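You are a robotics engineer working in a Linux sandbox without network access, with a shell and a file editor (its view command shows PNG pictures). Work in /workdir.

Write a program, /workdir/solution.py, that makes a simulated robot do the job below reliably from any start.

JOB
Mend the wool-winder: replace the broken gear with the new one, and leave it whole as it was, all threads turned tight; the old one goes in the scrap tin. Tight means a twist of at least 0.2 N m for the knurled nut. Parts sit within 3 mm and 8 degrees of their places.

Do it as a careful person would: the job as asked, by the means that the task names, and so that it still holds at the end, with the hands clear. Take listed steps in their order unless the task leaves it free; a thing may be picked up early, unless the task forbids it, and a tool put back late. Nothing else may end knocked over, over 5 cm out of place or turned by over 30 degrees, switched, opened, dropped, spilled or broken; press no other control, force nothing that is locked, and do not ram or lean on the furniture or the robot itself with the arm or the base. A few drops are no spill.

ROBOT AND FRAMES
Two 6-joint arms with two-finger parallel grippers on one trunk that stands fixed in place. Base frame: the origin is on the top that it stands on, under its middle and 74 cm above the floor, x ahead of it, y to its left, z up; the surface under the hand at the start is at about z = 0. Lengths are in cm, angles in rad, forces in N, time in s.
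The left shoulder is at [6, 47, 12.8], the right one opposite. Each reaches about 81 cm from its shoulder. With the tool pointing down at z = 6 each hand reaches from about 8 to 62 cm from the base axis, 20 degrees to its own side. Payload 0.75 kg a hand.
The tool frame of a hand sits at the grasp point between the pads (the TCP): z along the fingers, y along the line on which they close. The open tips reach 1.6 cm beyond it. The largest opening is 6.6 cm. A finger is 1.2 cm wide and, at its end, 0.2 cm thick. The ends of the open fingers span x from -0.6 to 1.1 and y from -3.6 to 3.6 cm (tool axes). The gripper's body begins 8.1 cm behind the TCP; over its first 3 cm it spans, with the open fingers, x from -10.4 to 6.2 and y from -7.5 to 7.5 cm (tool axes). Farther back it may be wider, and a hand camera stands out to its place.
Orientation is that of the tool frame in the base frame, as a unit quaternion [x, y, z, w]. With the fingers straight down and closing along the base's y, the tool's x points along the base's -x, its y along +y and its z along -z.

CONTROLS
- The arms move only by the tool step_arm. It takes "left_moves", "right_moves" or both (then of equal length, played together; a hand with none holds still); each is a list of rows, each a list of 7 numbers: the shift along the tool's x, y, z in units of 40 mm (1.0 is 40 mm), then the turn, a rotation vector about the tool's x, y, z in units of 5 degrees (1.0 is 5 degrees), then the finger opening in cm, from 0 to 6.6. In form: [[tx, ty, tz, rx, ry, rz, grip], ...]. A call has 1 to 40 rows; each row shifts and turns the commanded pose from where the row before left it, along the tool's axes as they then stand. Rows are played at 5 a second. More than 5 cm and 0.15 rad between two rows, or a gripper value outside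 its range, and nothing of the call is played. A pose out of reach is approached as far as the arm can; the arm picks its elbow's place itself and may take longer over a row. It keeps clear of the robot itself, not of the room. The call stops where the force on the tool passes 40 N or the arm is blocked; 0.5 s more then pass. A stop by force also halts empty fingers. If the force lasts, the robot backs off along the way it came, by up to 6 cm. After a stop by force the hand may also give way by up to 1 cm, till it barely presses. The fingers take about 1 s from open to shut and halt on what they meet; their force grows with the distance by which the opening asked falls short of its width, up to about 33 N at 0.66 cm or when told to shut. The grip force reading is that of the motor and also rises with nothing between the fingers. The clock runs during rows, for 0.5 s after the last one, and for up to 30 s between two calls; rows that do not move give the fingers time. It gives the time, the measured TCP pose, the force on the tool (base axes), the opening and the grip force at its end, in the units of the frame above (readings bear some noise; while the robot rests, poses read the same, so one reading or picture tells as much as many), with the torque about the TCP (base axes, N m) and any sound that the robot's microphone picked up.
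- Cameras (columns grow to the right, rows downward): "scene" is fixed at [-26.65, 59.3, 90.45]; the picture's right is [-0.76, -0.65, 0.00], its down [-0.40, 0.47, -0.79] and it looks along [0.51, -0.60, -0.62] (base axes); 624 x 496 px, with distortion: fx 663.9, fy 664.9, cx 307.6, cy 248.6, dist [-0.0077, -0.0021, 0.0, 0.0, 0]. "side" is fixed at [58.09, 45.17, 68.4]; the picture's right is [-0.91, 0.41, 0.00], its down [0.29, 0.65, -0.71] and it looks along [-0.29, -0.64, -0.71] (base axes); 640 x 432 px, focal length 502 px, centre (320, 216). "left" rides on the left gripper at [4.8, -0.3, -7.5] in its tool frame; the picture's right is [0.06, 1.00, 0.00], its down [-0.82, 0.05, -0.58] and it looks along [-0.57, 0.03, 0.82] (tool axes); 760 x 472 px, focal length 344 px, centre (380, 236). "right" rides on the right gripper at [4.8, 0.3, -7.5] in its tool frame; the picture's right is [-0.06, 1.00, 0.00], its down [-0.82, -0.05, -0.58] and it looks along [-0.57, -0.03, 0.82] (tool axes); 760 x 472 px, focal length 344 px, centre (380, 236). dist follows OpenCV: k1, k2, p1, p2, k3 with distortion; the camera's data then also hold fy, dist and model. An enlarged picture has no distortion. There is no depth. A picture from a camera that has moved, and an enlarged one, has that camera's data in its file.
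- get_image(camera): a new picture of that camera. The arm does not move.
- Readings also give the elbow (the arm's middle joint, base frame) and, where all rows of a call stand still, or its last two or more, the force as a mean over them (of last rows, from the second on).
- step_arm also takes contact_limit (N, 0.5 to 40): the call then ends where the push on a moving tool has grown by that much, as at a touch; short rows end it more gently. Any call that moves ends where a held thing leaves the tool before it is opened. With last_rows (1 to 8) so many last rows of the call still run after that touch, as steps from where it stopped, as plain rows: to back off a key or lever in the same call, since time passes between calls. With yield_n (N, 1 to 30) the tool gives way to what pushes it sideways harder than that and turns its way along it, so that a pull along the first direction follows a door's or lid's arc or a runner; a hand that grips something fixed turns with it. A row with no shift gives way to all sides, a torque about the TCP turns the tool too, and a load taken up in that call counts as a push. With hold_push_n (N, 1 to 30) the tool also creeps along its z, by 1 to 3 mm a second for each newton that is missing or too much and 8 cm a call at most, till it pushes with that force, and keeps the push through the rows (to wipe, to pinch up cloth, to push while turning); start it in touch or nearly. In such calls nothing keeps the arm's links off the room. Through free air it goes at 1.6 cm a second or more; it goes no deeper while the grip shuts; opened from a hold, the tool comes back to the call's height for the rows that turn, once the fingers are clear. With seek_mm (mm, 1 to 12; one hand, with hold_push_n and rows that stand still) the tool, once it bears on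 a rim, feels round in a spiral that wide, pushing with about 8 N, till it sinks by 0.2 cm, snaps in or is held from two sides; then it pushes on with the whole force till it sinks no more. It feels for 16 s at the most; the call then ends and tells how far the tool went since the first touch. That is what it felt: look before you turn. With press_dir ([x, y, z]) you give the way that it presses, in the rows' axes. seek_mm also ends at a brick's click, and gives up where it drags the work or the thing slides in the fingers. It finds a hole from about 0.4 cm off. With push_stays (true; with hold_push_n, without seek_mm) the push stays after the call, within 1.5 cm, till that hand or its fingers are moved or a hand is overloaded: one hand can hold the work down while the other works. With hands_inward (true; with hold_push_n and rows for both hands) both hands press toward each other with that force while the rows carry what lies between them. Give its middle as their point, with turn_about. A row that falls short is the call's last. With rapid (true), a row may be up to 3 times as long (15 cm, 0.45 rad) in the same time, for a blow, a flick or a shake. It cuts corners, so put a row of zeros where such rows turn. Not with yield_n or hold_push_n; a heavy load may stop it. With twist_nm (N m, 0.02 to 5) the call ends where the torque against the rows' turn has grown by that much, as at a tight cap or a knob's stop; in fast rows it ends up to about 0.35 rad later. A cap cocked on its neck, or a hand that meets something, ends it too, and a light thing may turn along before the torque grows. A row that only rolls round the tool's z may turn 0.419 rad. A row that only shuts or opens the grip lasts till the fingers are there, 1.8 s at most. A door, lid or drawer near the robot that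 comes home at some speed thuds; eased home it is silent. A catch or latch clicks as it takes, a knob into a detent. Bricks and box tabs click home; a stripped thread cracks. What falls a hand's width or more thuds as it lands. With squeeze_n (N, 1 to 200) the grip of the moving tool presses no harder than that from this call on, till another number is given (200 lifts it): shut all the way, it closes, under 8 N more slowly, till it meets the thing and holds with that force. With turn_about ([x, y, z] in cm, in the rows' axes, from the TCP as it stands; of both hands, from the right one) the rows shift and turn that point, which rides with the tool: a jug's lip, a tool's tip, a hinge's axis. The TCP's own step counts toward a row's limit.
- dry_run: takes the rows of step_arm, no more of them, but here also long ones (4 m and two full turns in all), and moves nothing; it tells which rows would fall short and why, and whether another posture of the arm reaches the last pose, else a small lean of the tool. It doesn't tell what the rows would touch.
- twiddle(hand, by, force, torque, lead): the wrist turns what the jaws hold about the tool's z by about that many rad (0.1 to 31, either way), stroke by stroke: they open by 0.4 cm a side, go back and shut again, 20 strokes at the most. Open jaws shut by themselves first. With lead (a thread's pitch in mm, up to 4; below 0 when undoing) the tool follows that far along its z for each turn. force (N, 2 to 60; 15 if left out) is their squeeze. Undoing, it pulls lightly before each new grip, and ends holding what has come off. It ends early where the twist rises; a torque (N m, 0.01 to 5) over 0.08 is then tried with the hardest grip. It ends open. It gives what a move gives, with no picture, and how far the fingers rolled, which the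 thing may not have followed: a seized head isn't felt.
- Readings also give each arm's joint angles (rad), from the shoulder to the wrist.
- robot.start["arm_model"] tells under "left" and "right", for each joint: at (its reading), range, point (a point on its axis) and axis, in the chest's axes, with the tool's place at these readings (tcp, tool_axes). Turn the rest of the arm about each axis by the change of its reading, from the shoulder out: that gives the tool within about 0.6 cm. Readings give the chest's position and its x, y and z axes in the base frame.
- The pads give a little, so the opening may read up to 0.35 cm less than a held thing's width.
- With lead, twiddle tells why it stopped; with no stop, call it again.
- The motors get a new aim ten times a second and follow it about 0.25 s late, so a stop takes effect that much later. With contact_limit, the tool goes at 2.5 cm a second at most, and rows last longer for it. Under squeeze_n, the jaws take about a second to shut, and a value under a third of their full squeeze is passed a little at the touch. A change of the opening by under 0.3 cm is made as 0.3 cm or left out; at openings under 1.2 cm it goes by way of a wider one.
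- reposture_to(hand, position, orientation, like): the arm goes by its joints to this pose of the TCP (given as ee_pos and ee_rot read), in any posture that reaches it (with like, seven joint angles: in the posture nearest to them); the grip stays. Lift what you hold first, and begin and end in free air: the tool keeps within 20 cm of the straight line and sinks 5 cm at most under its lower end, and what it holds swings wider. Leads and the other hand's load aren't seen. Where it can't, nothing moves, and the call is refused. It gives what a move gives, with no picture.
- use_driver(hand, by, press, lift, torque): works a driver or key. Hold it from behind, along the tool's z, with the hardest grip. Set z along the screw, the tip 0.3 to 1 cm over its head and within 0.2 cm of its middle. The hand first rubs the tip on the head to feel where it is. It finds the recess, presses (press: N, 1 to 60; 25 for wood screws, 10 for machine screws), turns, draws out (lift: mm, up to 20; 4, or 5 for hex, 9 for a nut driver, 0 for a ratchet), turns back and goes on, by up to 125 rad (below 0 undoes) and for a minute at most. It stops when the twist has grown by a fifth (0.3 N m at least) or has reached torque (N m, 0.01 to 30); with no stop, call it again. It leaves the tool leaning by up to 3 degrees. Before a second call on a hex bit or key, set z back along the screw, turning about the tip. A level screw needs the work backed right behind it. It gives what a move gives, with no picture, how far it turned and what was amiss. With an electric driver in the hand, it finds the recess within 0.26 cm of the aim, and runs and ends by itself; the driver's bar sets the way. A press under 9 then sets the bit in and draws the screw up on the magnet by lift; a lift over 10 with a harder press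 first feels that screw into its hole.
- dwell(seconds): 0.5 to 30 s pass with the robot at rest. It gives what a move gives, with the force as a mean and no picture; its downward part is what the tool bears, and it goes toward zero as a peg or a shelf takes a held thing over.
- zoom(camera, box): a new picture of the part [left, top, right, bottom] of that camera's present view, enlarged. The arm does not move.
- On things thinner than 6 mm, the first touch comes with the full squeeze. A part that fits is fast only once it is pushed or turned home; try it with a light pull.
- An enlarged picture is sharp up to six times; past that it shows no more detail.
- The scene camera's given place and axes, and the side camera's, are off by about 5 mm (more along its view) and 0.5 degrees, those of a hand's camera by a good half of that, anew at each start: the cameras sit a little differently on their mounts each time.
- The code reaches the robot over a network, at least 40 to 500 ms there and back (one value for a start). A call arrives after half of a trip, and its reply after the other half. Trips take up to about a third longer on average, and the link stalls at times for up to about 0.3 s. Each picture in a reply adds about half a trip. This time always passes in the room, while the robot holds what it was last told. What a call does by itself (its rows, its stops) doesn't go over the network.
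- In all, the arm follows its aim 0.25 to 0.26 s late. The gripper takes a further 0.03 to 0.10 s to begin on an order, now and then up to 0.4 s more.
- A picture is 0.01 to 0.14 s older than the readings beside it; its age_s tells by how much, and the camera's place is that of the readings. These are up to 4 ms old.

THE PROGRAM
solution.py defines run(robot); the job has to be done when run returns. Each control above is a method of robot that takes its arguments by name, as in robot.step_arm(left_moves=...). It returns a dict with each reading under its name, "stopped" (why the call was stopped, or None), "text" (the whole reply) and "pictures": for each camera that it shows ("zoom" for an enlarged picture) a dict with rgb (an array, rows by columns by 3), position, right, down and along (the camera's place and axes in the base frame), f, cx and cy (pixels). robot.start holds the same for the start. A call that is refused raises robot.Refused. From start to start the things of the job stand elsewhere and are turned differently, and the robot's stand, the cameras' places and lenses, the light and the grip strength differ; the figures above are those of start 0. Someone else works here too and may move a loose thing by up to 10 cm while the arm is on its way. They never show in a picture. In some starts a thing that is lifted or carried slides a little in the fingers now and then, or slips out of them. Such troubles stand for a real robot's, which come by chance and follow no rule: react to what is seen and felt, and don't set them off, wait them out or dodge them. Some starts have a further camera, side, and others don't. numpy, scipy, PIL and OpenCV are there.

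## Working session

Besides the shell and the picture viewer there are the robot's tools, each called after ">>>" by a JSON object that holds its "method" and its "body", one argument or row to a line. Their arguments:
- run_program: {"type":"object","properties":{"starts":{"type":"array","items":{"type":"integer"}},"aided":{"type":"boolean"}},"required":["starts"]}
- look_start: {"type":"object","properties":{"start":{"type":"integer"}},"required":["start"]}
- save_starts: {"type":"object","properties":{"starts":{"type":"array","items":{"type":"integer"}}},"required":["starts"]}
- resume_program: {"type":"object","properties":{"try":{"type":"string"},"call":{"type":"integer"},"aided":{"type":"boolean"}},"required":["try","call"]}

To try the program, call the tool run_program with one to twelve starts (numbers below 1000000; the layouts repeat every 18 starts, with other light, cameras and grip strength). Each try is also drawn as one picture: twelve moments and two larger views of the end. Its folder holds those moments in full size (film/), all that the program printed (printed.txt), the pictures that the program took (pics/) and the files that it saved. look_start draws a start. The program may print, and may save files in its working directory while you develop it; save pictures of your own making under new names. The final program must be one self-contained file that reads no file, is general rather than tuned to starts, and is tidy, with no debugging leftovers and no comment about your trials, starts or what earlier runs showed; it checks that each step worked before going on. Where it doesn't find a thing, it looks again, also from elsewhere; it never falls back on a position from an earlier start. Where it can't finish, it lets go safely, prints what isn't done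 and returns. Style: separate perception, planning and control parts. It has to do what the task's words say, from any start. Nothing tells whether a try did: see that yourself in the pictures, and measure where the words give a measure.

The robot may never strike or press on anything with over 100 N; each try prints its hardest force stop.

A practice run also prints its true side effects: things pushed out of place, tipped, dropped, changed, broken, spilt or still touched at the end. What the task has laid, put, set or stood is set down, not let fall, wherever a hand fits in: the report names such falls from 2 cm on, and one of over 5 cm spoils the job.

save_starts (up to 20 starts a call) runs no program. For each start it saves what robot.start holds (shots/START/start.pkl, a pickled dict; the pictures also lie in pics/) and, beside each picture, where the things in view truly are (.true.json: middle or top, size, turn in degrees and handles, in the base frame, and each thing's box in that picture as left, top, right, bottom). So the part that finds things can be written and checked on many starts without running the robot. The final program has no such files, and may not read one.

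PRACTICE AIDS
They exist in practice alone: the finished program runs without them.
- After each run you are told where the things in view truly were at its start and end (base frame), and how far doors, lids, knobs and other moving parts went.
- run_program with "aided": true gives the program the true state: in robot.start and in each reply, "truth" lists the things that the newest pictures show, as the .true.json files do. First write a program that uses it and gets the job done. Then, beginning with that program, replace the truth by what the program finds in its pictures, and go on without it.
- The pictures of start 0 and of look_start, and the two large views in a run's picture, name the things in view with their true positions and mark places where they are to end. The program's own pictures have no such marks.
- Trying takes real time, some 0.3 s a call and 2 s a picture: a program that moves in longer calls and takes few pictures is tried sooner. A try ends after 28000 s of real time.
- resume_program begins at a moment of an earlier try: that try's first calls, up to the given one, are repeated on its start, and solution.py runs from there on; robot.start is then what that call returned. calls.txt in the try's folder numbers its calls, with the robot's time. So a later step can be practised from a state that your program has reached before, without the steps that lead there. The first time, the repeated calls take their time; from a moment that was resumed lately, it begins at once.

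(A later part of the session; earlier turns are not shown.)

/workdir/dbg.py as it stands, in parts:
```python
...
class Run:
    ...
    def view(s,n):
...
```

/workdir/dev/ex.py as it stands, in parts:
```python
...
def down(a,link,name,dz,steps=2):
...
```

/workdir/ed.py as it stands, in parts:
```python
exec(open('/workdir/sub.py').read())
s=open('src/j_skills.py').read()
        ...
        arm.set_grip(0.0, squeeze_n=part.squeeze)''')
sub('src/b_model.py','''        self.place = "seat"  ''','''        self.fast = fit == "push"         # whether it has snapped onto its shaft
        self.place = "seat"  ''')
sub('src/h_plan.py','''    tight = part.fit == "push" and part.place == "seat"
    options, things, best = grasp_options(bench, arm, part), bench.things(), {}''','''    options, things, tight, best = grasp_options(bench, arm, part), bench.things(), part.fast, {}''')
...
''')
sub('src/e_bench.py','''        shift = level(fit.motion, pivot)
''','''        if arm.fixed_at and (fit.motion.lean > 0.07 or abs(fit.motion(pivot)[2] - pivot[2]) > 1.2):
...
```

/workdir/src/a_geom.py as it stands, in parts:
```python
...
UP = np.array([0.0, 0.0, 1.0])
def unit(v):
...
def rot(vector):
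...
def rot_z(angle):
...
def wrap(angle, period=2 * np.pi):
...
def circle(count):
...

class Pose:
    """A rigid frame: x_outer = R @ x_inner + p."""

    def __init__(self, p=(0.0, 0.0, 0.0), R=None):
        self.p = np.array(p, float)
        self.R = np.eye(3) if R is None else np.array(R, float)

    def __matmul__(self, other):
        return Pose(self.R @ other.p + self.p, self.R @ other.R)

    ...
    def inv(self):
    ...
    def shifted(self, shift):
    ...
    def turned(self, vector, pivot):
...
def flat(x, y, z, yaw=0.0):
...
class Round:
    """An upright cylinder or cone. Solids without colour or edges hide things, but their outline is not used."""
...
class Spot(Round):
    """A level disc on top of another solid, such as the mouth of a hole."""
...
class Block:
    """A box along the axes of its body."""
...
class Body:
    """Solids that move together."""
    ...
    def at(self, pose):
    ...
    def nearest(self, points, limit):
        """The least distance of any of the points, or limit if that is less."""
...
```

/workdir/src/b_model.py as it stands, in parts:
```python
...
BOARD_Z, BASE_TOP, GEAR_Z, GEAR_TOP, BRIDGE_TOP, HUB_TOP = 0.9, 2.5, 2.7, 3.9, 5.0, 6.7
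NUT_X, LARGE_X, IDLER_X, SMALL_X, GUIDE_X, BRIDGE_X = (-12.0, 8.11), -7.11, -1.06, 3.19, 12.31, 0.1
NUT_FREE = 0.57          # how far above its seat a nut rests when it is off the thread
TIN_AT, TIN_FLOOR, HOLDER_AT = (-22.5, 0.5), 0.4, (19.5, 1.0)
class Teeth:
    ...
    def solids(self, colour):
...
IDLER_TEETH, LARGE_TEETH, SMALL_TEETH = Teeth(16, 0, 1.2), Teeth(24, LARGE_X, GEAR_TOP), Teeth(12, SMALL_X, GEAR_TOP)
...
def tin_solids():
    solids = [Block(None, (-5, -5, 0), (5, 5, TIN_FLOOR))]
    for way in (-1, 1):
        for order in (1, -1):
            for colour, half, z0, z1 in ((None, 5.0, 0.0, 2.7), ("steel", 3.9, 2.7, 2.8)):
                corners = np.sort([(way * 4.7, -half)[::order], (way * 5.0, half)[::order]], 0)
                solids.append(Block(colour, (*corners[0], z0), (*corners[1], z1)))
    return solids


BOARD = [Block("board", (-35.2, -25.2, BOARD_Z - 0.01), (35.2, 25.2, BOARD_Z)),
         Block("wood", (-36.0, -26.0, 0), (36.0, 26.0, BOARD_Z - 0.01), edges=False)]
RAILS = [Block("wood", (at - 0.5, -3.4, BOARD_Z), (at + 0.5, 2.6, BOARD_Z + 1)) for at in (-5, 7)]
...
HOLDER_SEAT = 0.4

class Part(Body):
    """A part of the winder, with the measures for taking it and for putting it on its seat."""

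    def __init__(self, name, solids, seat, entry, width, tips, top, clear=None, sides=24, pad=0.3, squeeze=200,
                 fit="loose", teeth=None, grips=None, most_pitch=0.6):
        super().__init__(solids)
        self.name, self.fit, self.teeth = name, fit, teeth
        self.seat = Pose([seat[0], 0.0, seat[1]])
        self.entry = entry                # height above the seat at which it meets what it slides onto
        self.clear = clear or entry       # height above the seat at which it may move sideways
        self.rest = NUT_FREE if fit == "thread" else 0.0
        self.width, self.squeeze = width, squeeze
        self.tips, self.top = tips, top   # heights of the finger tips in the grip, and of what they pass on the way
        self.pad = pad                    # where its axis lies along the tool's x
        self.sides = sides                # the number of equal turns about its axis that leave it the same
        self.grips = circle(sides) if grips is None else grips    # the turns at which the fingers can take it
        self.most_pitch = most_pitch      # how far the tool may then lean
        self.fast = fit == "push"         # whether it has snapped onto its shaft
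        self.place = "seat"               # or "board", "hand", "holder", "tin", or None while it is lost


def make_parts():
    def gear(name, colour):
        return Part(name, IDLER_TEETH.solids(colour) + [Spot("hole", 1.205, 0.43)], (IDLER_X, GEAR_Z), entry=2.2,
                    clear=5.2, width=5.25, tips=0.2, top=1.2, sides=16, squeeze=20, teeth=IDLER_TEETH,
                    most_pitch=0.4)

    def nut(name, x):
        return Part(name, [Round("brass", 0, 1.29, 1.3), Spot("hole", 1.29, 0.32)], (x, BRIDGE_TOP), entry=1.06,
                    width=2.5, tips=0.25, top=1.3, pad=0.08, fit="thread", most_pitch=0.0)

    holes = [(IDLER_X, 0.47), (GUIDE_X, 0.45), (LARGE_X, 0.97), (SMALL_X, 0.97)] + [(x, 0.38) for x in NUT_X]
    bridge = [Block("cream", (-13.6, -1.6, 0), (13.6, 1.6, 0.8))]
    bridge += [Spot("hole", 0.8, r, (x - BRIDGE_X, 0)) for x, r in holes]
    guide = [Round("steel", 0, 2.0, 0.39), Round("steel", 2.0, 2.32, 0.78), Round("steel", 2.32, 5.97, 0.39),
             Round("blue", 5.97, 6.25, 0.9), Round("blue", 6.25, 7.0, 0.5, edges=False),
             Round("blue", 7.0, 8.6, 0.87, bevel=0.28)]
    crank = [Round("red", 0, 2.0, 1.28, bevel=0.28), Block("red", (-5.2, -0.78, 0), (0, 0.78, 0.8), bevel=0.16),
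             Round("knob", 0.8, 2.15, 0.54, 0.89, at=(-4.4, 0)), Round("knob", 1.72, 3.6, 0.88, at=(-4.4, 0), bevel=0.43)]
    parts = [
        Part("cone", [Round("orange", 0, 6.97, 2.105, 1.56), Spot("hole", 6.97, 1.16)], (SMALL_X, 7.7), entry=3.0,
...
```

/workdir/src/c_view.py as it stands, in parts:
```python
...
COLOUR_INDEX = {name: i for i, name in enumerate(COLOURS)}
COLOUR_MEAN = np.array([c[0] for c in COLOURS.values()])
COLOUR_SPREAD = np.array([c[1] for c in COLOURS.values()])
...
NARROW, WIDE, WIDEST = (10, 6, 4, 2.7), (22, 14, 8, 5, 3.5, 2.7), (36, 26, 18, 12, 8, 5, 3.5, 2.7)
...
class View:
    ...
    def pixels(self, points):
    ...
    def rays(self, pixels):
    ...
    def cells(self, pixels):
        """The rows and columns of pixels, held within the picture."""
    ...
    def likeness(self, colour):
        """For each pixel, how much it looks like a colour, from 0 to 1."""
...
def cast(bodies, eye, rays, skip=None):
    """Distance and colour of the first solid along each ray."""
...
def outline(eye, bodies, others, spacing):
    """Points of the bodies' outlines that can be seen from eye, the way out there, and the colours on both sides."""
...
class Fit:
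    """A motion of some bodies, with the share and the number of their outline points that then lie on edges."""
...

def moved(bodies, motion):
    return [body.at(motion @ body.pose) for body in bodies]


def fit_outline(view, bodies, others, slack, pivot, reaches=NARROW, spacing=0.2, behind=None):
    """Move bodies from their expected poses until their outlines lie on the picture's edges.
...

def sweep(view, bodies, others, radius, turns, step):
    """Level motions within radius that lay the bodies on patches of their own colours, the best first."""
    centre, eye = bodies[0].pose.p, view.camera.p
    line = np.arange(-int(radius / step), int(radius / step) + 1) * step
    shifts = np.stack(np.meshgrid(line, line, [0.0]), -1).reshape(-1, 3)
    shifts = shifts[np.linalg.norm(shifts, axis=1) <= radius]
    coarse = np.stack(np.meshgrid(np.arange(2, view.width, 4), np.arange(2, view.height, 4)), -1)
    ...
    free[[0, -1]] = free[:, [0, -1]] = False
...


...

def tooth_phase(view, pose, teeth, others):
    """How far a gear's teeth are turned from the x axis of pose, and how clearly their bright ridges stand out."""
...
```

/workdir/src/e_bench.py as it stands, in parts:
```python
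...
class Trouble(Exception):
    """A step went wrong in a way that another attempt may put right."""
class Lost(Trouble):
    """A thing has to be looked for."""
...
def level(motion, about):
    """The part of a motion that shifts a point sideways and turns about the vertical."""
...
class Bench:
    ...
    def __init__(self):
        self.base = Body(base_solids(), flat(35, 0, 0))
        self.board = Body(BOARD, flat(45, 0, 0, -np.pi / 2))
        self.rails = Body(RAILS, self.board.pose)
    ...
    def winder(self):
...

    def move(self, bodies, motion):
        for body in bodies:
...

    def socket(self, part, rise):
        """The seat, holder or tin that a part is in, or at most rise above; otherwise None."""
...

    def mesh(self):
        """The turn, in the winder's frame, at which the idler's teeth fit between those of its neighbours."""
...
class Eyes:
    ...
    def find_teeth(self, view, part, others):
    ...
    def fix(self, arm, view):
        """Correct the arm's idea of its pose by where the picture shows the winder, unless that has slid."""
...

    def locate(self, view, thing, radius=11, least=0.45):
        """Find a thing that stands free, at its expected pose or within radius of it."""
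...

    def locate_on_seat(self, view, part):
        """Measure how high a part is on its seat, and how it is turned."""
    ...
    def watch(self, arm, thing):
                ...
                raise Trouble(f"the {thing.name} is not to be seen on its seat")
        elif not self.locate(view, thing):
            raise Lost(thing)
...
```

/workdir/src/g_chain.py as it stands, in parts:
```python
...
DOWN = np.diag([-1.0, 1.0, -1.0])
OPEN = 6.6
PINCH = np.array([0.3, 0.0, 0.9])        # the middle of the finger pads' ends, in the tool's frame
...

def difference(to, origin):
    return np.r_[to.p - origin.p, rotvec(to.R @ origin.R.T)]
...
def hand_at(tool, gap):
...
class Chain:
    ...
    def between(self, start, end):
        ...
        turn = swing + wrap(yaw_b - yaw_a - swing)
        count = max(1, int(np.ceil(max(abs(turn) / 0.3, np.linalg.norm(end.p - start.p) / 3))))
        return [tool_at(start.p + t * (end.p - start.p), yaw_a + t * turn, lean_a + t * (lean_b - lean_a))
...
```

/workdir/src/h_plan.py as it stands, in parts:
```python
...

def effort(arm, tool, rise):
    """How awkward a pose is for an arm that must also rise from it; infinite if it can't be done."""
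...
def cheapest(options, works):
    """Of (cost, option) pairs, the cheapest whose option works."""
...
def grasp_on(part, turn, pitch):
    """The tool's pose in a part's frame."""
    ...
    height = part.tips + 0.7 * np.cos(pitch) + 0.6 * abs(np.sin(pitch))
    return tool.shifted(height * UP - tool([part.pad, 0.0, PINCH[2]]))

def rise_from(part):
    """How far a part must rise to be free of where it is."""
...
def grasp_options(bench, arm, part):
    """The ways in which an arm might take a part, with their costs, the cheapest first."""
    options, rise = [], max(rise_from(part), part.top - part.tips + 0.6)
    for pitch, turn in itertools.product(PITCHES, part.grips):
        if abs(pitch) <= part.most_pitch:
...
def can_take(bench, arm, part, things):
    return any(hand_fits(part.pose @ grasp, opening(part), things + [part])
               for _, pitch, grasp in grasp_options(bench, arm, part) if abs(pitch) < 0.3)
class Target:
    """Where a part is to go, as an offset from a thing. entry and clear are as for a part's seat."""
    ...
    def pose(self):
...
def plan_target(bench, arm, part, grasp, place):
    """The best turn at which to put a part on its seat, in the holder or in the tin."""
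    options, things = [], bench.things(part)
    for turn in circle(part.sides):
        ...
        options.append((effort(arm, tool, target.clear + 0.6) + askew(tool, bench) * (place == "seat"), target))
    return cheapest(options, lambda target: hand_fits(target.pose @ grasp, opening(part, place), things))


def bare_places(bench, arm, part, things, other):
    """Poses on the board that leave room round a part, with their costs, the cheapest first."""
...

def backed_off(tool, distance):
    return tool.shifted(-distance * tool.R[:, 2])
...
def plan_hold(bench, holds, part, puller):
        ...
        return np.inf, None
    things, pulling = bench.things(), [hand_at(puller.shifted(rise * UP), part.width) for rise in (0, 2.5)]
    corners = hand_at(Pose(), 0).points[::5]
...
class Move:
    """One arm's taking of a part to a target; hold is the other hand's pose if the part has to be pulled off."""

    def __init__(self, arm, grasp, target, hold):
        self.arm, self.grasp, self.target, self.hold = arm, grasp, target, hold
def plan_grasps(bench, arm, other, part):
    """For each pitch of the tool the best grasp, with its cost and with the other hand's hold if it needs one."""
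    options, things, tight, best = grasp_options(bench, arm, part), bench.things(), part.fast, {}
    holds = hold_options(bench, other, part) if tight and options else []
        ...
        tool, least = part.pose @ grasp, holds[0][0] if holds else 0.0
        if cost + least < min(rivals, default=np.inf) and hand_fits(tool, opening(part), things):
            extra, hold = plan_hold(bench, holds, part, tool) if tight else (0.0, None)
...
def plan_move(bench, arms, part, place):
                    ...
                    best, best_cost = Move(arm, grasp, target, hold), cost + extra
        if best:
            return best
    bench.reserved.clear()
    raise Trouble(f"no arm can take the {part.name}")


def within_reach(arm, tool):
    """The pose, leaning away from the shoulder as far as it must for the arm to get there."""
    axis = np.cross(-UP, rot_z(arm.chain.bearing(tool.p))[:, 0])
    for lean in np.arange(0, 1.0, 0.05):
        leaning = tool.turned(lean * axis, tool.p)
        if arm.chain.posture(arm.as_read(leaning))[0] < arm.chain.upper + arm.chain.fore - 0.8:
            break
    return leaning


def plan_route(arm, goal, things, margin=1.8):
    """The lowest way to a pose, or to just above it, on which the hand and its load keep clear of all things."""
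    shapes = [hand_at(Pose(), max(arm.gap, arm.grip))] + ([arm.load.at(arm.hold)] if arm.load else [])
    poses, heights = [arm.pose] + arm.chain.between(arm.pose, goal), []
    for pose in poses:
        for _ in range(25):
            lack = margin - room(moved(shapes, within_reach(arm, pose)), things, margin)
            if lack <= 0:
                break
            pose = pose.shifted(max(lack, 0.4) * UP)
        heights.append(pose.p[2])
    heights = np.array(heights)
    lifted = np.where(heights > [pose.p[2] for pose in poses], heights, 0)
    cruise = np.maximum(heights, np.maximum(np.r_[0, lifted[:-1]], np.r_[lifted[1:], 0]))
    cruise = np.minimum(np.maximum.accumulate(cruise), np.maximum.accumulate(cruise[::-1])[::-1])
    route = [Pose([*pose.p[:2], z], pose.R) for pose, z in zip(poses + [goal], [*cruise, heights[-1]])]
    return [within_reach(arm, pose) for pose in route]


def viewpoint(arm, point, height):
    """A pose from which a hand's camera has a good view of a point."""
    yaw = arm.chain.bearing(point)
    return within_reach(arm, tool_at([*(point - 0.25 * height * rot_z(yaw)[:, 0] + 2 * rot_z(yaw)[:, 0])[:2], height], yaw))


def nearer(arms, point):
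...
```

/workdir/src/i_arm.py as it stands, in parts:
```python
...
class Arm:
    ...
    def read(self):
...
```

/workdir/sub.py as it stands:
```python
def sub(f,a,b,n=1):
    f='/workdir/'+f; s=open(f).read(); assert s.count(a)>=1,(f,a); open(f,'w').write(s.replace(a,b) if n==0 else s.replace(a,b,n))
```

```bash
cd /workdir; cat > ed1.py <<'EOF'
exec(open('/workdir/sub.py').read())
# ---- geometry
s=open('src/a_geom.py').read().rstrip('\n')+'''


class Ground(Body):
    """A body so broad that it is enough to test the points of other bodies against it."""

    def skin(self):
        return np.zeros((0, 3))


def moved(bodies, motion):
    return [body.at(motion @ body.pose) for body in bodies]


def room(movers, things, limit):
    """The least distance from the movers to the things or the table, or limit if that is less."""
    for mover in movers:
        skin = mover.skin()
        limit = min(limit, skin[:, 2].min())
        for thing in things:
            if np.linalg.norm(mover.pose(mover.middle) - thing.pose(thing.middle)) < mover.radius + thing.radius + limit:
                limit = min(thing.nearest(skin, limit), mover.nearest(thing.skin(), limit))
    return limit


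def lying(body, R):
    """The pose of a body that is turned by R and rests on level ground, with its middle over the origin."""
    return Pose([*(-R @ body.middle)[:2], -np.min(body.points @ R[2])], R)


'''
open('src/a_geom.py','w').write(s)
sub('src/a_geom.py','''class Pose:
''','''def angle_between(a, b):
    return np.arccos(np.clip((np.sum(a * b) - 1) / 2, -1, 1))


class Pose:
''')
sub('src/c_view.py','''def moved(bodies, motion):
    return [body.at(motion @ body.pose) for body in bodies]


''','')
# ---- model
sub('src/b_model.py','solids = [Block(None, (-5, -5, 0), (5, 5, TIN_FLOOR))]','solids = [Block("steel", (-5, -5, 0), (5, 5, TIN_FLOOR), edges=False)]')
sub('src/b_model.py','Block("wood", (-36.0, -26.0, 0), (36.0','Block("wood", (-36.0, -26.0, -2.0), (36.0')
s=open('src/b_model.py').read()
s=s[:s.index('class Part(Body):')]+'''class Part(Body):
    """A part of the winder, with the measures for taking it and for putting it on its seat."""

    def __init__(self, name, solids, seat, entry, width, tips, handles, rights, tumbles, clear=None, sides=24, pad=0.3,
                 squeeze=200, fit="loose", teeth=None, grips=None, most_pitch=0.6):
        super().__init__(solids)
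        self.name, self.fit, self.teeth = name, fit, teeth
        self.seat = Pose([seat[0], 0.0, seat[1]])
        self.entry = entry                # height above the seat at which it meets what it slides onto
        self.clear = clear or entry       # height above the seat at which it may move sideways
        self.rest = NUT_FREE if fit == "thread" else 0.0
        self.sides = sides                # the number of equal turns about its axis that leave it the same

        self.width, self.squeeze = width, squeeze
        self.tips, self.pad = tips, pad   # in its regular grasp: the finger tips' height, its axis along the tool's x
        self.grips = circle(sides) if grips is None else grips    # the turns at which the fingers can take it so
        self.most_pitch = most_pitch      # how far the tool may then lean

        self.tumbles = tumbles            # the turns from upright in which it may come to lie after a fall
        self.handles = handles            # x, z, width and number of sides of the places by which it can then be taken
        self.rights = rights              # the tilt from which it is sure to settle upright; None if it cannot stand

        self.fast = fit == "push"         # whether it has snapped onto its shaft
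        self.place = "seat"               # or "board", "hand", "holder", "tin", "astray", or None while it is lost
        self.tried = []                   # the tool's orientations in which it has not been got hold of


def tilts(axis, degrees):
    return [np.radians(angle) * np.eye(3)[axis] for angle in degrees]


def make_parts():
    over, half_over = tilts(1, range(30, 181, 30)), tilts(1, (25, 55, 90))

    def gear(name, colour):
        return Part(name, IDLER_TEETH.solids(colour) + [Spot("hole", 1.205, 0.43)], (IDLER_X, GEAR_Z), entry=2.2,
                    clear=5.2, width=5.25, tips=0.2, sides=16, squeeze=20, teeth=IDLER_TEETH, most_pitch=0.4,
                    handles=[(0, 0.7, 5.25, 16)], rights=0.8, tumbles=half_over)

    def nut(name, x):
        return Part(name, [Round("brass", 0, 1.29, 1.3), Spot("hole", 1.29, 0.32)], (x, BRIDGE_TOP), entry=1.06,
                    width=2.5, tips=0.25, pad=0.08, fit="thread", most_pitch=0.0,
                    handles=[(0, 0.7, 2.5, 24)], rights=0.8, tumbles=half_over)

    holes = [(IDLER_X, 0.47), (GUIDE_X, 0.45), (LARGE_X, 0.97), (SMALL_X, 0.97)] + [(x, 0.38) for x in NUT_X]
    bridge = [Block("cream", (-13.6, -1.6, 0), (13.6, 1.6, 0.8))]
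    bridge += [Spot("hole", 0.8, r, (x - BRIDGE_X, 0)) for x, r in holes]
    guide = [Round("steel", 0, 2.0, 0.39), Round("steel", 2.0, 2.32, 0.78), Round("steel", 2.32, 5.97, 0.39),
             Round("blue", 5.97, 6.25, 0.9), Round("blue", 6.25, 7.0, 0.5, edges=False),
             Round("blue", 7.0, 8.6, 0.87, bevel=0.28)]
    crank = [Round("red", 0, 2.0, 1.28, bevel=0.28), Block("red", (-5.2, -0.78, 0), (0, 0.78, 0.8), bevel=0.16),
             Round("knob", 0.8, 2.15, 0.54, 0.89, at=(-4.4, 0)), Round("knob", 1.72, 3.6, 0.88, at=(-4.4, 0), bevel=0.43)]
    parts = [
        Part("cone", [Round("orange", 0, 6.97, 2.105, 1.56), Spot("hole", 6.97, 1.16)], (SMALL_X, 7.7), entry=3.0,
             width=3.55, tips=3.7, squeeze=15,
             handles=[(0, 4.7, 3.5, 24), (0, 5.8, 3.3, 24), (0, 3.2, 3.7, 24)], rights=0.3, tumbles=over),
        Part("guide", guide, (GUIDE_X, 3.0), entry=2.0, width=1.65, tips=7.1,
             handles=[(0, 7.8, 1.65, 24)], rights=None, tumbles=over[:4]),
        Part("turntable", [Round("cream", 0, 1.0, 2.9), Round("cream", 1.0, 4.0, 1.05, bevel=0.3)], (SMALL_X, HUB_TOP),
             entry=1.15, width=2.05, tips=1.6, grips=circle(12), fit="push",
             handles=[(0, 3.0, 2.05, 24), (0, 0.5, 5.75, 24)], rights=0.9, tumbles=over),
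        Part("crank", crank, (LARGE_X, HUB_TOP), entry=1.15, width=2.5, tips=0.25, sides=1, fit="push",
             grips=np.add.outer(circle(2), [-0.3, 0.0, 0.3]).ravel(),
             handles=[(-4.4, 2.7, 1.72, 24), (0, 1.2, 2.5, 24), (-2.5, 0.4, 1.55, 2)], rights=0.45,
             tumbles=tilts(0, range(30, 331, 30)) + tilts(1, (-30, 30, 60, 160))),
        nut("crank's nut", NUT_X[0]), nut("guide's nut", NUT_X[1]),
        Part("bridge", bridge, (BRIDGE_X, 4.2), entry=2.5, clear=3.7, width=3.15, tips=0.1, sides=1, grips=circle(2),
             most_pitch=0.4, handles=[(x, 0.4, 3.15, 2) for x in (0, -2.5, 2.5, -5, 5, -9, 9)], rights=0.0,
             tumbles=tilts(1, (-22, -11, 11, 22)) + tilts(0, (-35, 35))),
        gear("broken gear", "yellow"), gear("new gear", "white")]
    return {part.name: part for part in parts}


'''
open('src/b_model.py','w').write(s)
# ---- sweep
s=open('src/c_view.py').read()
a,b=s.index('def sweep('),s.index('def tooth_phase(')
s=s[:a]+'''def mistakable(colour):
    """For each colour of the table, and last for an unknown one, whether it might be taken for this colour."""
    near = np.sum(((COLOUR_MEAN - COLOUR_MEAN[colour]) / COLOUR_SPREAD[colour]) ** 2, 1) < 6
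    near[[COLOUR_INDEX["white"], COLOUR_INDEX["any"]]] = True
    return np.r_[near, True]


def sweep(view, bodies, others, radius, groups, step):
    """For each group of motions: those motions, shifted within radius, that lay the bodies on patches of their own
    colours, the best first."""
    eye, line = view.camera.p, np.arange(-int(radius / step), int(radius / step) + 1) * step
    shifts = np.stack(np.meshgrid(line, line, [0.0]), -1).reshape(-1, 3)
    shifts = shifts[np.linalg.norm(shifts, axis=1) <= radius]
    coarse = np.stack(np.meshgrid(np.arange(2, view.width, 4), np.arange(2, view.height, 4)), -1)
    depth, known = (a.reshape(coarse.shape[:2]) for a in cast(others, eye, view.rays(coarse.reshape(-1, 2))))
    blur = 0.4 * step * view.f[0] / np.linalg.norm(groups[0][0](bodies[0].pose.p) - eye)

    @functools.lru_cache(maxsize=None)
    def patches(colour):
        explained = (np.isfinite(depth) & mistakable(colour)[known]).astype(np.float32)
        free = ~view.hidden & (cv2.resize(explained, (view.width, view.height)) == 0)
        free[[0, -1]] = free[:, [0, -1]] = False
        return np.where(free, cv2.GaussianBlur(view.likeness(colour), (0, 0), blur), np.nan)

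    def best_shifts(motion):
        points, out, inner, _ = outline(eye, moved(bodies, motion), [], 0.25)
        score, chosen = np.zeros(len(shifts)), np.linspace(0, len(points) - 1, min(len(points), 100)).astype(int)
        for colour in set(inner[chosen]):
            k = chosen[inner[chosen] == colour]
            inside, outside = (view.cells(view.pixels((points[k] + way * step * out[k])[:, None] + shifts))
                               for way in (-0.45, 1.0))
            score += np.nansum(patches(colour)[inside] - patches(colour)[outside], 0)
        for _ in range(4):
            best = score.argmax()
            yield score[best] / max(len(chosen), 20), motion.shifted(shifts[best])
            score[np.linalg.norm(shifts - shifts[best], axis=1) < 3 * step] = -1

    found = [[pair for motion in group for pair in best_shifts(motion)] for group in groups]
    return [[motion for _, motion in sorted(pairs, key=lambda pair: -pair[0])] for pairs in found]


def fit_after(view, bodies, others, motion, slack, step):
    """The fit of bodies that are first given a motion which is right to within about step."""
    pivot = motion(bodies[0].pose(bodies[0].middle * (len(bodies) == 1)))
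    size = view.f[0] / np.linalg.norm(pivot - view.camera.p)
    reaches = [reach for reach in WIDE if reach < max(2.2 * step * size, 6)]
    fit = fit_outline(view, moved(bodies, motion), others, slack, pivot, reaches, min(step / 3, 0.5))
    return Fit(fit.motion @ motion, fit.share, fit.count)


def best_of(fits):
    return max(fits, key=lambda fit: fit.quality, default=Fit())


def search(view, bodies, others, radius, turns, step, slack):
    """The best fit of bodies anywhere within radius of their poses, turned by one of turns."""
    spins = [Pose().turned(turn * UP, bodies[0].pose.p) for turn in turns]
    motions = sweep(view, bodies, others, radius, [spins], step)[0][:5]
    best = best_of(fit_after(view, bodies, others, motion, slack, step) for motion in motions)
    around = [best.motion.shifted(2 * step * rot_z(angle)[:, 0]) for angle in circle(6)] * int(0.2 < best.quality < 0.85)
    return best_of([best] + [fit_after(view, bodies, others, motion, slack, step) for motion in around])


'''+s[b:]
open('src/c_view.py','w').write(s)
EOF
python3 ed1.py; tail -c 300 src/d_fingers.py | cat -A | tail -4; grep -h "has been moved\|has moved\|not where" -r runs/027_start*/log.txt | head; for s in 6 15 17; do grep -B6 -m1 "TROUBLE" runs/027_start$s/log.txt | cut -c1-200; done
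```

```text
        cv2.fillPoly(mask, [np.round(view.pixels(tool(Finger(gap, way).skin()))).astype(np.int32)], 1)$
    view.hidden = cv2.dilate(mask, np.ones((9, 9), np.uint8)) > 0$
$
$
#903    TROUBLE in line_up a thing has been moved []
#547    TROUBLE in line_up a thing has been moved []
#460    TROUBLE in line_up a thing has been moved []
#457 == checkpoint ('broken gear', 'tin') time 627.0 cpu 37 mem 178
#457 STEP ('new gear', 'seat')
#457  take new gear from board right pitch 0 -> seat [29.09 -1.91  2.7 ]
#458    travel l [30. 40. 23.] top 23.0 miss [ 0.24 -0.44  0.16] t 631.2
#459    travel r [ 31.26 -28.62   5.75] top 22.9 miss [-0.29 -0.21  0.71] t 633.7
#460    locate new gear True [0.00/0 0.96/96 0.20/20 0.31/31 0.24/24] [ 37.22 -24.16   0.95] est-true [-0.03  0.17  0.07] true_in_W [20.18 10.39  1.5 ] yaw 10/55 tilt 0/0
#460    TROUBLE in line_up a thing has been moved []
#901    on_seat crank True [0.91/73] h -0.01 est-true [-0.02  0.04 -0.02] true_in_W [-9.1  -0.07  8.5 ] yaw -0/-0 tilt 0/0
#901 == checkpoint ('crank', 'seat') time 1019.9 cpu 53 mem 178
#901 STEP ('turntable', 'seat')
#901  take turntable from board left pitch 0 -> seat [22.89 -3.21  6.7 ]
#902    travel l [23.28 21.87  8.36] top 13.5 miss [ 0.1  -0.01  0.04] t 1023.7
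#903    locate turntable True [0.00/0 0.54/45 0.21/23 0.15/14 0.31/28 0.48/40 0.44/36] [29.46 19.78  1.05] est-true [-0.02 -0.03  0.13] true_in_W [-19.98   5.82   2.9 ] yaw -133/-129 tilt 0/0
#903    TROUBLE in line_up a thing has been moved []
#544 == checkpoint ('bridge', 'seat') time 666.1 cpu 41 mem 181
#544 STEP ("crank's nut", 'seat')
#544  take crank's nut from board left pitch 0 -> seat [32.92  2.21  5.56]
#545    travel r [ 30. -40.  23.] top 23.0 miss [ 0.06  0.12 -0.18] t 669.8
#546    travel l [37.83  9.62  4.86] top 23.3 miss [-0.13  0.09  1.04] t 673.2
#547    locate crank's nut True [0.11/8 0.97/86 0.35/31 0.35/29 0.22/14] [32.45  7.45  0.94] est-true [-0.03 -0.12 -0.  ] true_in_W [-17.1   -1.07   1.6 ] yaw 52/90 tilt 0/0
#547    TROUBLE in line_up a thing has been moved []
```

```bash
cd /workdir; cat > ed2.py <<'EOF'
exec(open('/workdir/sub.py').read())
sub('src/c_view.py','bodies[0].middle * (len(bodies) == 1)','bodies[0].middle')
f='src/e_bench.py'
sub(f,'self.board = Body(BOARD,','self.board = Ground(BOARD,')
sub(f,'''    def move(self, bodies''','''    def obstacles(self, *but):
        return self.things(*but) + [self.board]

    def move(self, bodies''')
s=open(f).read()
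a,b=s.index('    def socket(self'),s.index('    def mesh(self')
s=s[:a]+'''    def sockets(self, part):
        """The places that a part fits into, each with its foot, its radius and its depth."""
        sockets = [("seat", self.base.pose @ part.seat, 0.8, part.entry)]
        sockets += [("holder", self.holder.pose.shifted(HOLDER_SEAT * UP), 0.8, 2.0)] * (part.name == "guide")
        return sockets + [("tin", self.tin.pose.shifted(TIN_FLOOR * UP), 3.2, 1.0)] * (part.name == "broken gear")

    def socket(self, part, rise):
        """The seat, holder or tin that a part is in, or at most rise above; otherwise None."""
        for place, foot, radius, depth in self.sockets(part):
            offset = part.pose.p - foot.p
            askew = part.pose.lean > 0.25 or part.sides == 1 and abs(wrap(part.pose.yaw - foot.yaw)) > 0.1 * np.pi
            if np.hypot(*offset[:2]) < radius and -1.0 < offset[2] < depth + rise and (place == "tin" or not askew):
                return place
        return None

    def whereabouts(self, part):
        """The place of a part that has been found."""
        on_board = np.all(np.abs(self.board.pose.inv()(part.pose.p) - BOARD_Z * UP) < (36, 26, 0.55))
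        stands = on_board and part.pose.lean < 0.15 and part.rights is not None and room([part], self.things(part), 1) > 0.3
        return self.socket(part, 0.3) or ("board" if stands else "astray")

    def let_rest(self, part):
        """Take the error out of a loose part's height, by letting it rest on what is under it."""
        if part.place == "board":
            part.pose = flat(*part.pose.p[:2], BOARD_Z, part.pose.yaw)
        elif part.place == "astray":
            poses = (part.pose.shifted(rise * UP) for rise in np.arange(-0.6, 0.61, 0.05))
            part.pose = next((pose for pose in poses if room([part.at(pose)], self.obstacles(part), 1) > -0.05), part.pose)

'''+s[b:]
a,b=s.index('    def locate(self'),s.index('    def locate_on_seat(')
s=s[:a]+'''    def locate(self, view, thing, radius=11):
        """Fit a thing that lies as expected, at its pose or within radius of it. Gives the pose and the fit's quality."""
        astray, middle = getattr(thing, "place", None) == "astray", thing.pose(thing.middle)
        others = self.bench.things(thing) + view.screens
        slack = (0.5, 0.5, 0.3, 0.05, 0.05, 0.08) if astray else (0.6, 0.6, 0.3, 0.01, 0.01, 0.05)
        fit = fit_outline(view, [thing], others, slack, middle, NARROW)
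        if fit.quality < 0.7:
            is_round = getattr(thing, "sides", 1) > 1 or thing is self.bench.holder
            turns = [0.0] if is_round or astray else circle(36)
            again = search(view, [thing], others, 1.5 if astray else radius, turns, 0.5, slack)
            fit = again if again.quality > fit.quality + 0.05 else fit
        if fit.quality < 0.8 and getattr(thing, "teeth", None):
            again = fit_after(view, [thing], others, fit.motion, (0.4, 0.4, 0.4, 0.15, 0.15, 0.01), 0.2)
            fit = again if again.quality > fit.quality + 0.1 else fit
        return fit.motion @ thing.pose, fit.quality

    def locate_tumbled(self, view, part, spot, radius):
        """Fit a part within radius of a spot, however it lies and whatever it lies on."""
        bench, eye, slack = self.bench, view.camera.p, (1.0, 1.0, 1.0, 0.25, 0.25, 0.15)
        loose, obstacles, others = part.at(Pose()), bench.obstacles(part), bench.things(part) + view.screens

        def lifted(pose):
            """The pose, brought towards the camera until it is clear of what it would be stuck in."""
            for _ in range(25):
                if room([part.at(pose)], obstacles, 0.0) > -0.25:
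                    break
                pose = pose.shifted(0.4 * unit(eye - pose(part.middle)))
            return pose

        def is_possible(fit):
            found = part.at(fit.motion)
            return bench.socket(found, 0.3) or -0.7 < room([found], obstacles, 1.0) < 0.8

        under = eye + (spot - eye) * (BOARD_Z + 1 - eye[2]) / (spot[2] - eye[2])
        headings = [flat(*under[:2], BOARD_Z, turn) for turn in circle(max(16, int(6 * part.radius)))]
        groups = [[heading @ lying(part, rot(tumble)) for heading in headings] for tumble in part.tumbles]
        groups.append([heading @ lying(part, np.eye(3)) for heading in headings[:1 if part.sides > 1 else None]])
        guesses = [pose for poses in sweep(view, [loose], others, radius, groups, 0.5) for pose in poses[:3]]
        guesses += [raised for raised in map(lifted, guesses) if raised not in guesses] + [part.pose]
        guesses += [foot for _, foot, _, _ in bench.sockets(part)]
        best = best_of(filter(is_possible, (fit_after(view, [loose], others, pose, slack, 0.5) for pose in guesses)))
        best = best_of([best] + list(filter(is_possible, [fit_after(view, [loose], others, best.motion, slack, 0.3)])))
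        return best.motion, best.quality

    def find(self, view, thing, spot, radius):
        """Look for a thing within radius of a spot. Tells whether it is there."""
        standing = thing.at(flat(*spot[:2], BOARD_Z, thing.pose.yaw))
        known, thing.pose = thing.pose, standing.pose
        pose, quality = self.locate(view, thing, radius)
        thing.pose = known
        if isinstance(thing, Part) and (quality < 0.88 or thing.rights is None):
            tumbled = self.locate_tumbled(view, thing, spot, radius)
            if tumbled[1] > quality + 0.08 or thing.rights is None:
                pose, quality = tumbled
        if quality > 0.55:
            thing.pose = pose
        return quality > 0.55

    def review_around(self, arm, view, spot):
        """Measure anew the things near a spot."""
        bench = self.bench
        if bench.base.nearest(spot[None], 8) < 8:
            self.fix(arm, view)
        for thing in bench.things(bench.leaflet, *bench.winder()):
            if thing.nearest(spot[None], 8) < 8:
                fit = fit_after(view, [thing], bench.things(thing) + view.screens, Pose(),
                                (0.6, 0.6, 0.05, 0.003, 0.003, 0.02), 0.3)
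                if fit.quality > 0.55:
                    bench.move([thing], level(fit.motion, thing.pose.p))

'''+s[b:]
a=s.index('        elif not self.locate(view, thing):')
s=s[:a]+'''            return
        pose, quality = self.locate(view, thing)
        if quality < 0.45:
            raise Lost(thing)
        thing.pose = pose
        if isinstance(thing, Part):
            self.find_teeth(view, thing, self.bench.things(thing) + view.screens)
        if np.linalg.norm(pose.p - before.p) > 3 or angle_between(pose.R, before.R) > 0.2:
            raise Trouble("a thing has been moved")


'''
open(f,'w').write(s)

# ---- chain
sub('src/g_chain.py','''        count = max(1, int(np.ceil(max(abs(turn) / 0.3, np.linalg.norm(end.p - start.p) / 3))))''',
'''        count = int(max(abs(turn) / 0.3, np.linalg.norm(lean_b - lean_a) / 0.2, np.linalg.norm(end.p - start.p) / 3)) + 1''')
sub('src/g_chain.py','''def difference(''','''def slant(tool):
    """How far the tool is from pointing down."""
    return np.arccos(np.clip(-tool.R[2, 2], -1, 1))


def difference(''')

# ---- planner
f='src/h_plan.py'
s=open(f).read()
a,b=s.index('def room('),s.index('def effort(')
s=s[:a]+'''class Grasp(Pose):
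    """The tool's pose in a part's frame, and the part's width there. Only a regular grasp serves to fit the part."""

    def __init__(self, pose, width, regular=True):
        super().__init__(pose.p, pose.R)
        self.width, self.regular = width, regular

    def opening(self, place=None):
        """How far the fingers open to take the part, or to leave it at a place."""
        return min(OPEN, self.width + {None: 1.8 if self.regular else 1.4, "tin": 0.5}.get(place, 1.3))


def hand_fits(tool, gap, things):
    return all(room([hand_at(tool.shifted(rise * UP), gap)], things, 1.0) > 0.35 for rise in (0.5, 2.5))


def depth_in(tool, part):
    """How far fingers that stand round a part must rise to pass over it."""
    skin = part.skin() - tool(PINCH)
    return np.max(skin[np.hypot(skin[:, 0], skin[:, 1]) < 3.2, 2], initial=0.0) + 1.3


'''+s[b:]
sub_=lambda a,b: (s.index(a), s.replace(a,b,1))[1]
s=sub_('''    return tool.shifted(height * UP - tool([part.pad, 0.0, PINCH[2]]))''','''    return Grasp(tool.shifted(height * UP - tool([part.pad, 0.0, PINCH[2]])), part.width)''')
s=sub_('''    options, rise = [], max(rise_from(part), part.top - part.tips + 0.6)
''','''    options, rise = [], max(rise_from(part), depth_in(part.pose @ grasp_on(part, 0.0, 0.0), part))
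''')
s=sub_('hand_fits(part.pose @ grasp, opening(part), things + [part])','hand_fits(part.pose @ grasp, grasp.opening(), things + [part])')
s=sub_('options, things = [], bench.things(part)','options, things = [], bench.obstacles(part)')
s=sub_('opening(part, place), things))','grasp.opening(place), things))')
a,b=s.index('def bare_places('),s.index('def backed_off(')
s=s[:a]+'''def bare_places(bench, users, part, stance, things):
    """Poses on the board that leave room round a part and suit the arms that will use them, the cheapest first."""
    taken = cKDTree(bench.board.pose.inv()(np.vstack([thing.skin() for thing in things]))[:, :2])
    grid = np.stack(np.meshgrid(np.arange(-32, 33, 2.0), np.arange(-23, 4, 1.5), [BOARD_Z]), -1).reshape(-1, 3)
    spots = bench.board.pose(grid)
    cost = 0.04 * np.linalg.norm(spots - part.pose.p, axis=1)
    if len(users) == 1:
        cost += 0.1 * np.maximum(10 - np.abs(spots[:, 1]), 0)
    for user in users:
        cost += 0.3 * np.maximum(np.linalg.norm((spots - user.chain.shoulder)[:, :2], axis=1) - 52, 0)
    grid, cost = (a[(cost < 8) & (spots[:, 0] > 19)] for a in (grid, cost))
    footprint, places = np.unique(stance(part.points).round(1) * (1, 1, 0), axis=0), []
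    for turn in circle(24) if part.sides == 1 or stance.lean > 1 else [0.0]:
        points = (grid[:, None] + footprint @ rot_z(turn).T)[..., :2]
        free = np.minimum(taken.query(points, distance_upper_bound=4.5)[0],
                          1.5 + np.min((35, 25) - np.abs(points), -1)).min(1)
        total = cost + 0.6 * np.maximum(4.5 - free, 0) + 4 * np.maximum(2.2 - free, 0)
        places += [(total[k], flat(*grid[k], turn)) for k in np.flatnonzero(free > 1.2)]
    return sorted(places, key=lambda place: place[0])


def free_of(bench, part):
    """What a part has to be kept clear of when it is parked."""
    return bench.obstacles(part) + [body for owner, body in bench.reserved.items() if owner is not part]


def plan_parking(bench, arm, part, grasp, other=None, stance=Pose()):
    """A bare place on the board for a part; with other, one from which this other arm can take it on."""
    things, rise = free_of(bench, part), depth_in(stance @ grasp, part.at(stance)) + 0.9
    best, best_cost = None, np.inf
    for cost, place in bare_places(bench, [arm, other] if other else [arm], part, stance, things):
        if cost + 0.3 >= best_cost:
            break
        targets = [Target("board", bench.board, place @ flat(0, 0, 0, turn) @ stance, 0.0, 1.0)
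                   for turn in circle(min(part.sides, 8))]
        options = [(cost + effort(arm, target.pose @ grasp, rise), target) for target in targets]
        cost, target = cheapest([option for option in options if option[0] < best_cost],
                                lambda target: hand_fits(target.pose @ grasp, grasp.opening(), things))
        if target and (not other or can_take(bench, other, part.at(target.pose), things)):
            best, best_cost = target, cost
    return best_cost, best


def reserve_room(bench, arms):
    """Keep room on the board for the long bridge, and for the broken gear if it may have to change arms."""
    gear, bridge = bench.parts["broken gear"], bench.parts["bridge"]
    relay = nearer(arms, bench.base.pose(gear.seat.p)) is not nearer(arms, bench.tin.pose.p)
    for part in [gear] * relay + [bridge]:
        plans = [plan_parking(bench, arm, part, grasp_on(part, 0.0, 0.0), other if part is gear else None)
                 for arm, other in (arms, arms[::-1]) if part is gear or can_take(bench, arm, part, [])]
        _, target = min(plans, key=lambda plan: plan[0], default=(0, None))
        if target:
            bench.reserved[part] = part.at(target.pose)


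'''+s[b:]
s=sub_('things, pulling = bench.things(), [','things, pulling = bench.obstacles(), [')
s=sub_('grasp_options(bench, arm, part), bench.things(), part.fast','grasp_options(bench, arm, part), bench.obstacles(), part.fast')
s=sub_('hand_fits(tool, opening(part), things):','hand_fits(tool, grasp.opening(), things):')
s=sub_('''    def __init__(self, arm, grasp, target, hold):''','''    def __init__(self, arm, grasp, target, hold=None):''')
s=sub_('''        if best:
            return best
    bench.reserved.clear()
    raise Trouble(f"no arm can take the {part.name}")
''','''        if best:
            return best
    return None


# ---- parts that have fallen ----

MOST_SLANT = 1.05


def odd_grasps(part):
    """The grasps on a part's handles in which the tool comes from above, with their costs."""
    for rank, (x, z, width, sides) in enumerate(part.handles):
        for turn, pitch in itertools.product(circle(sides), wrap(circle(36))):
            grip = Pose(R=rot_z(turn) @ DOWN @ rot([0.0, pitch, 0.0]))
            tool = part.pose @ grip
            if slant(tool) < 0.9 and abs(tool.R[2, 1]) < 0.6:
                cost = 0.3 * rank + 3 * slant(tool) ** 2 + 12 * tool.R[2, 1] ** 2
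                cost += sum(2.0 * (angle_between(tool.R, failed) < 0.4) for failed in part.tried)
                for short in (0.0, 0.2, 0.4):
                    yield cost + 2 * short, Grasp(grip.shifted((x, 0, z) - grip(PINCH + short * UP)), width, False)


def tipped(part, grasp, tilt):
    """The pose of a part on level ground, tipped about the line of the fingers so that the tool stands steeper."""
    return lying(part, rot(tilt * np.copysign(1.0, grasp.R[2, 0]) * -grasp.R[:, 1]))


def stances(part, grasp):
    """The poses in which a part, held so, can be let go to settle upright, with their costs."""
    poses = [tipped(part, grasp, tilt) for tilt in np.arange(0.0, min(part.rights, slant(grasp)) + 0.01, 0.1)]
    return [(2 * slant(pose @ grasp) ** 2 + 2 * pose.lean + 4 * pose.lean ** 2, pose) for pose in poses
            if slant(pose @ grasp) < MOST_SLANT]


def plan_righting(bench, arm, part, grasp):
    """Where a part in an odd grasp can be left upright: on the board, or in its holder if it cannot stand."""
    if part.rights is None:
        camera_sees = slant(grasp) < 0.5 or slant(grasp) < MOST_SLANT and grasp.R[2, 0] > 0
        return plan_target(bench, arm, part, grasp, "holder")[1] if camera_sees else None
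    _, stance = cheapest(stances(part, grasp), lambda pose: hand_fits(pose @ grasp, grasp.opening(), []))
    return stance and plan_parking(bench, arm, part, grasp, stance=stance)[1]


def plan_laying(bench, arms, arm, part, grasp):
    """Where a part in an odd grasp can be laid on its side, its top towards an arm that can then right it."""
    stance = tipped(part, grasp, min(slant(grasp), 2.1 if part.name == "turntable" else np.pi / 2))
    if slant(stance @ grasp) > MOST_SLANT or not hand_fits(stance @ grasp, grasp.opening(), []):
        return None
    things, targets = free_of(bench, part), []
    for _, place in bare_places(bench, [arm], part, stance, things):
        target = Target("astray", bench.board, place @ stance, 0.0, 1.0)
        towards = [unit(user.chain.shoulder - target.pose.p)[:2] @ unit(target.pose.R[:2, 2]) for user in arms]
        if (max(towards) > 0.75 and all(np.linalg.norm(target.pose.p - known.pose.p) > 5 for known in targets)
                and effort(arm, target.pose @ grasp, 4) < 2 and hand_fits(target.pose @ grasp, grasp.opening(), things)):
            laid = part.at(target.pose)
            laid.tried = []
            if plan_rescue(bench, arms, laid, part, may_lay=False):
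                return target
            targets.append(target)
            if len(targets) > 7:
                break
    return targets[0] if targets else None


def plan_rescue(bench, arms, part, itself=None, may_lay=True):
    """How to take a part that lies astray and right it, or else lay it where that can be done."""
    bench = copy.copy(bench)
    bench.parts = {name: part if known is itself else known for name, known in bench.parts.items()}
    things = bench.obstacles(part) + [part]
    options = [(cost + effort(arm, part.pose @ grasp, depth_in(part.pose @ grasp, part)), arm, grasp)
               for cost, grasp in odd_grasps(part) if hand_fits(part.pose @ grasp, grasp.opening(), [bench.board])
               for arm in arms]
    for laying in (False, True) if may_lay else (False,):
        def cost_of(option):
            return option[0] + 2 * max(slant(option[2]) - (np.pi / 2 if laying else 0.5 * (part.rights or 0)), 0) ** 2

        failures = 0
        for cost, arm, grasp in sorted(options, key=cost_of):
            if (cost < np.inf and failures < 40 and (laying or slant(grasp) < MOST_SLANT + (part.rights or 0))
                    and hand_fits(part.pose @ grasp, grasp.opening(), things)):
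                target = plan_laying(bench, arms, arm, part, grasp) if laying else plan_righting(bench, arm, part, grasp)
                if target:
                    return Move(arm, grasp, target)
                failures += 1
    return None


# ---- routes ----
''')
open(f,'w').write(s)
EOF
python3 ed2.py; python3 - <<'EOF'
exec(open('/workdir/dbg.py').read())
for p in (0.5,-0.5,2.0,-2.0):
    g=Grasp(Pose(R=rot_z(1.0)@DOWN@rot([0,p,0])),1); part=make_parts()['cone']
    print(p,g.R[2,0],slant(g),slant(tipped(part,g,.3)@g))
EOF
```

```text
0.5 0.479425538604203 0.4999999999999999 0.2
-0.5 -0.479425538604203 0.4999999999999999 0.2
2.0 0.9092974268256817 2.0 1.7
-2.0 -0.9092974268256817 2.0 1.7
```

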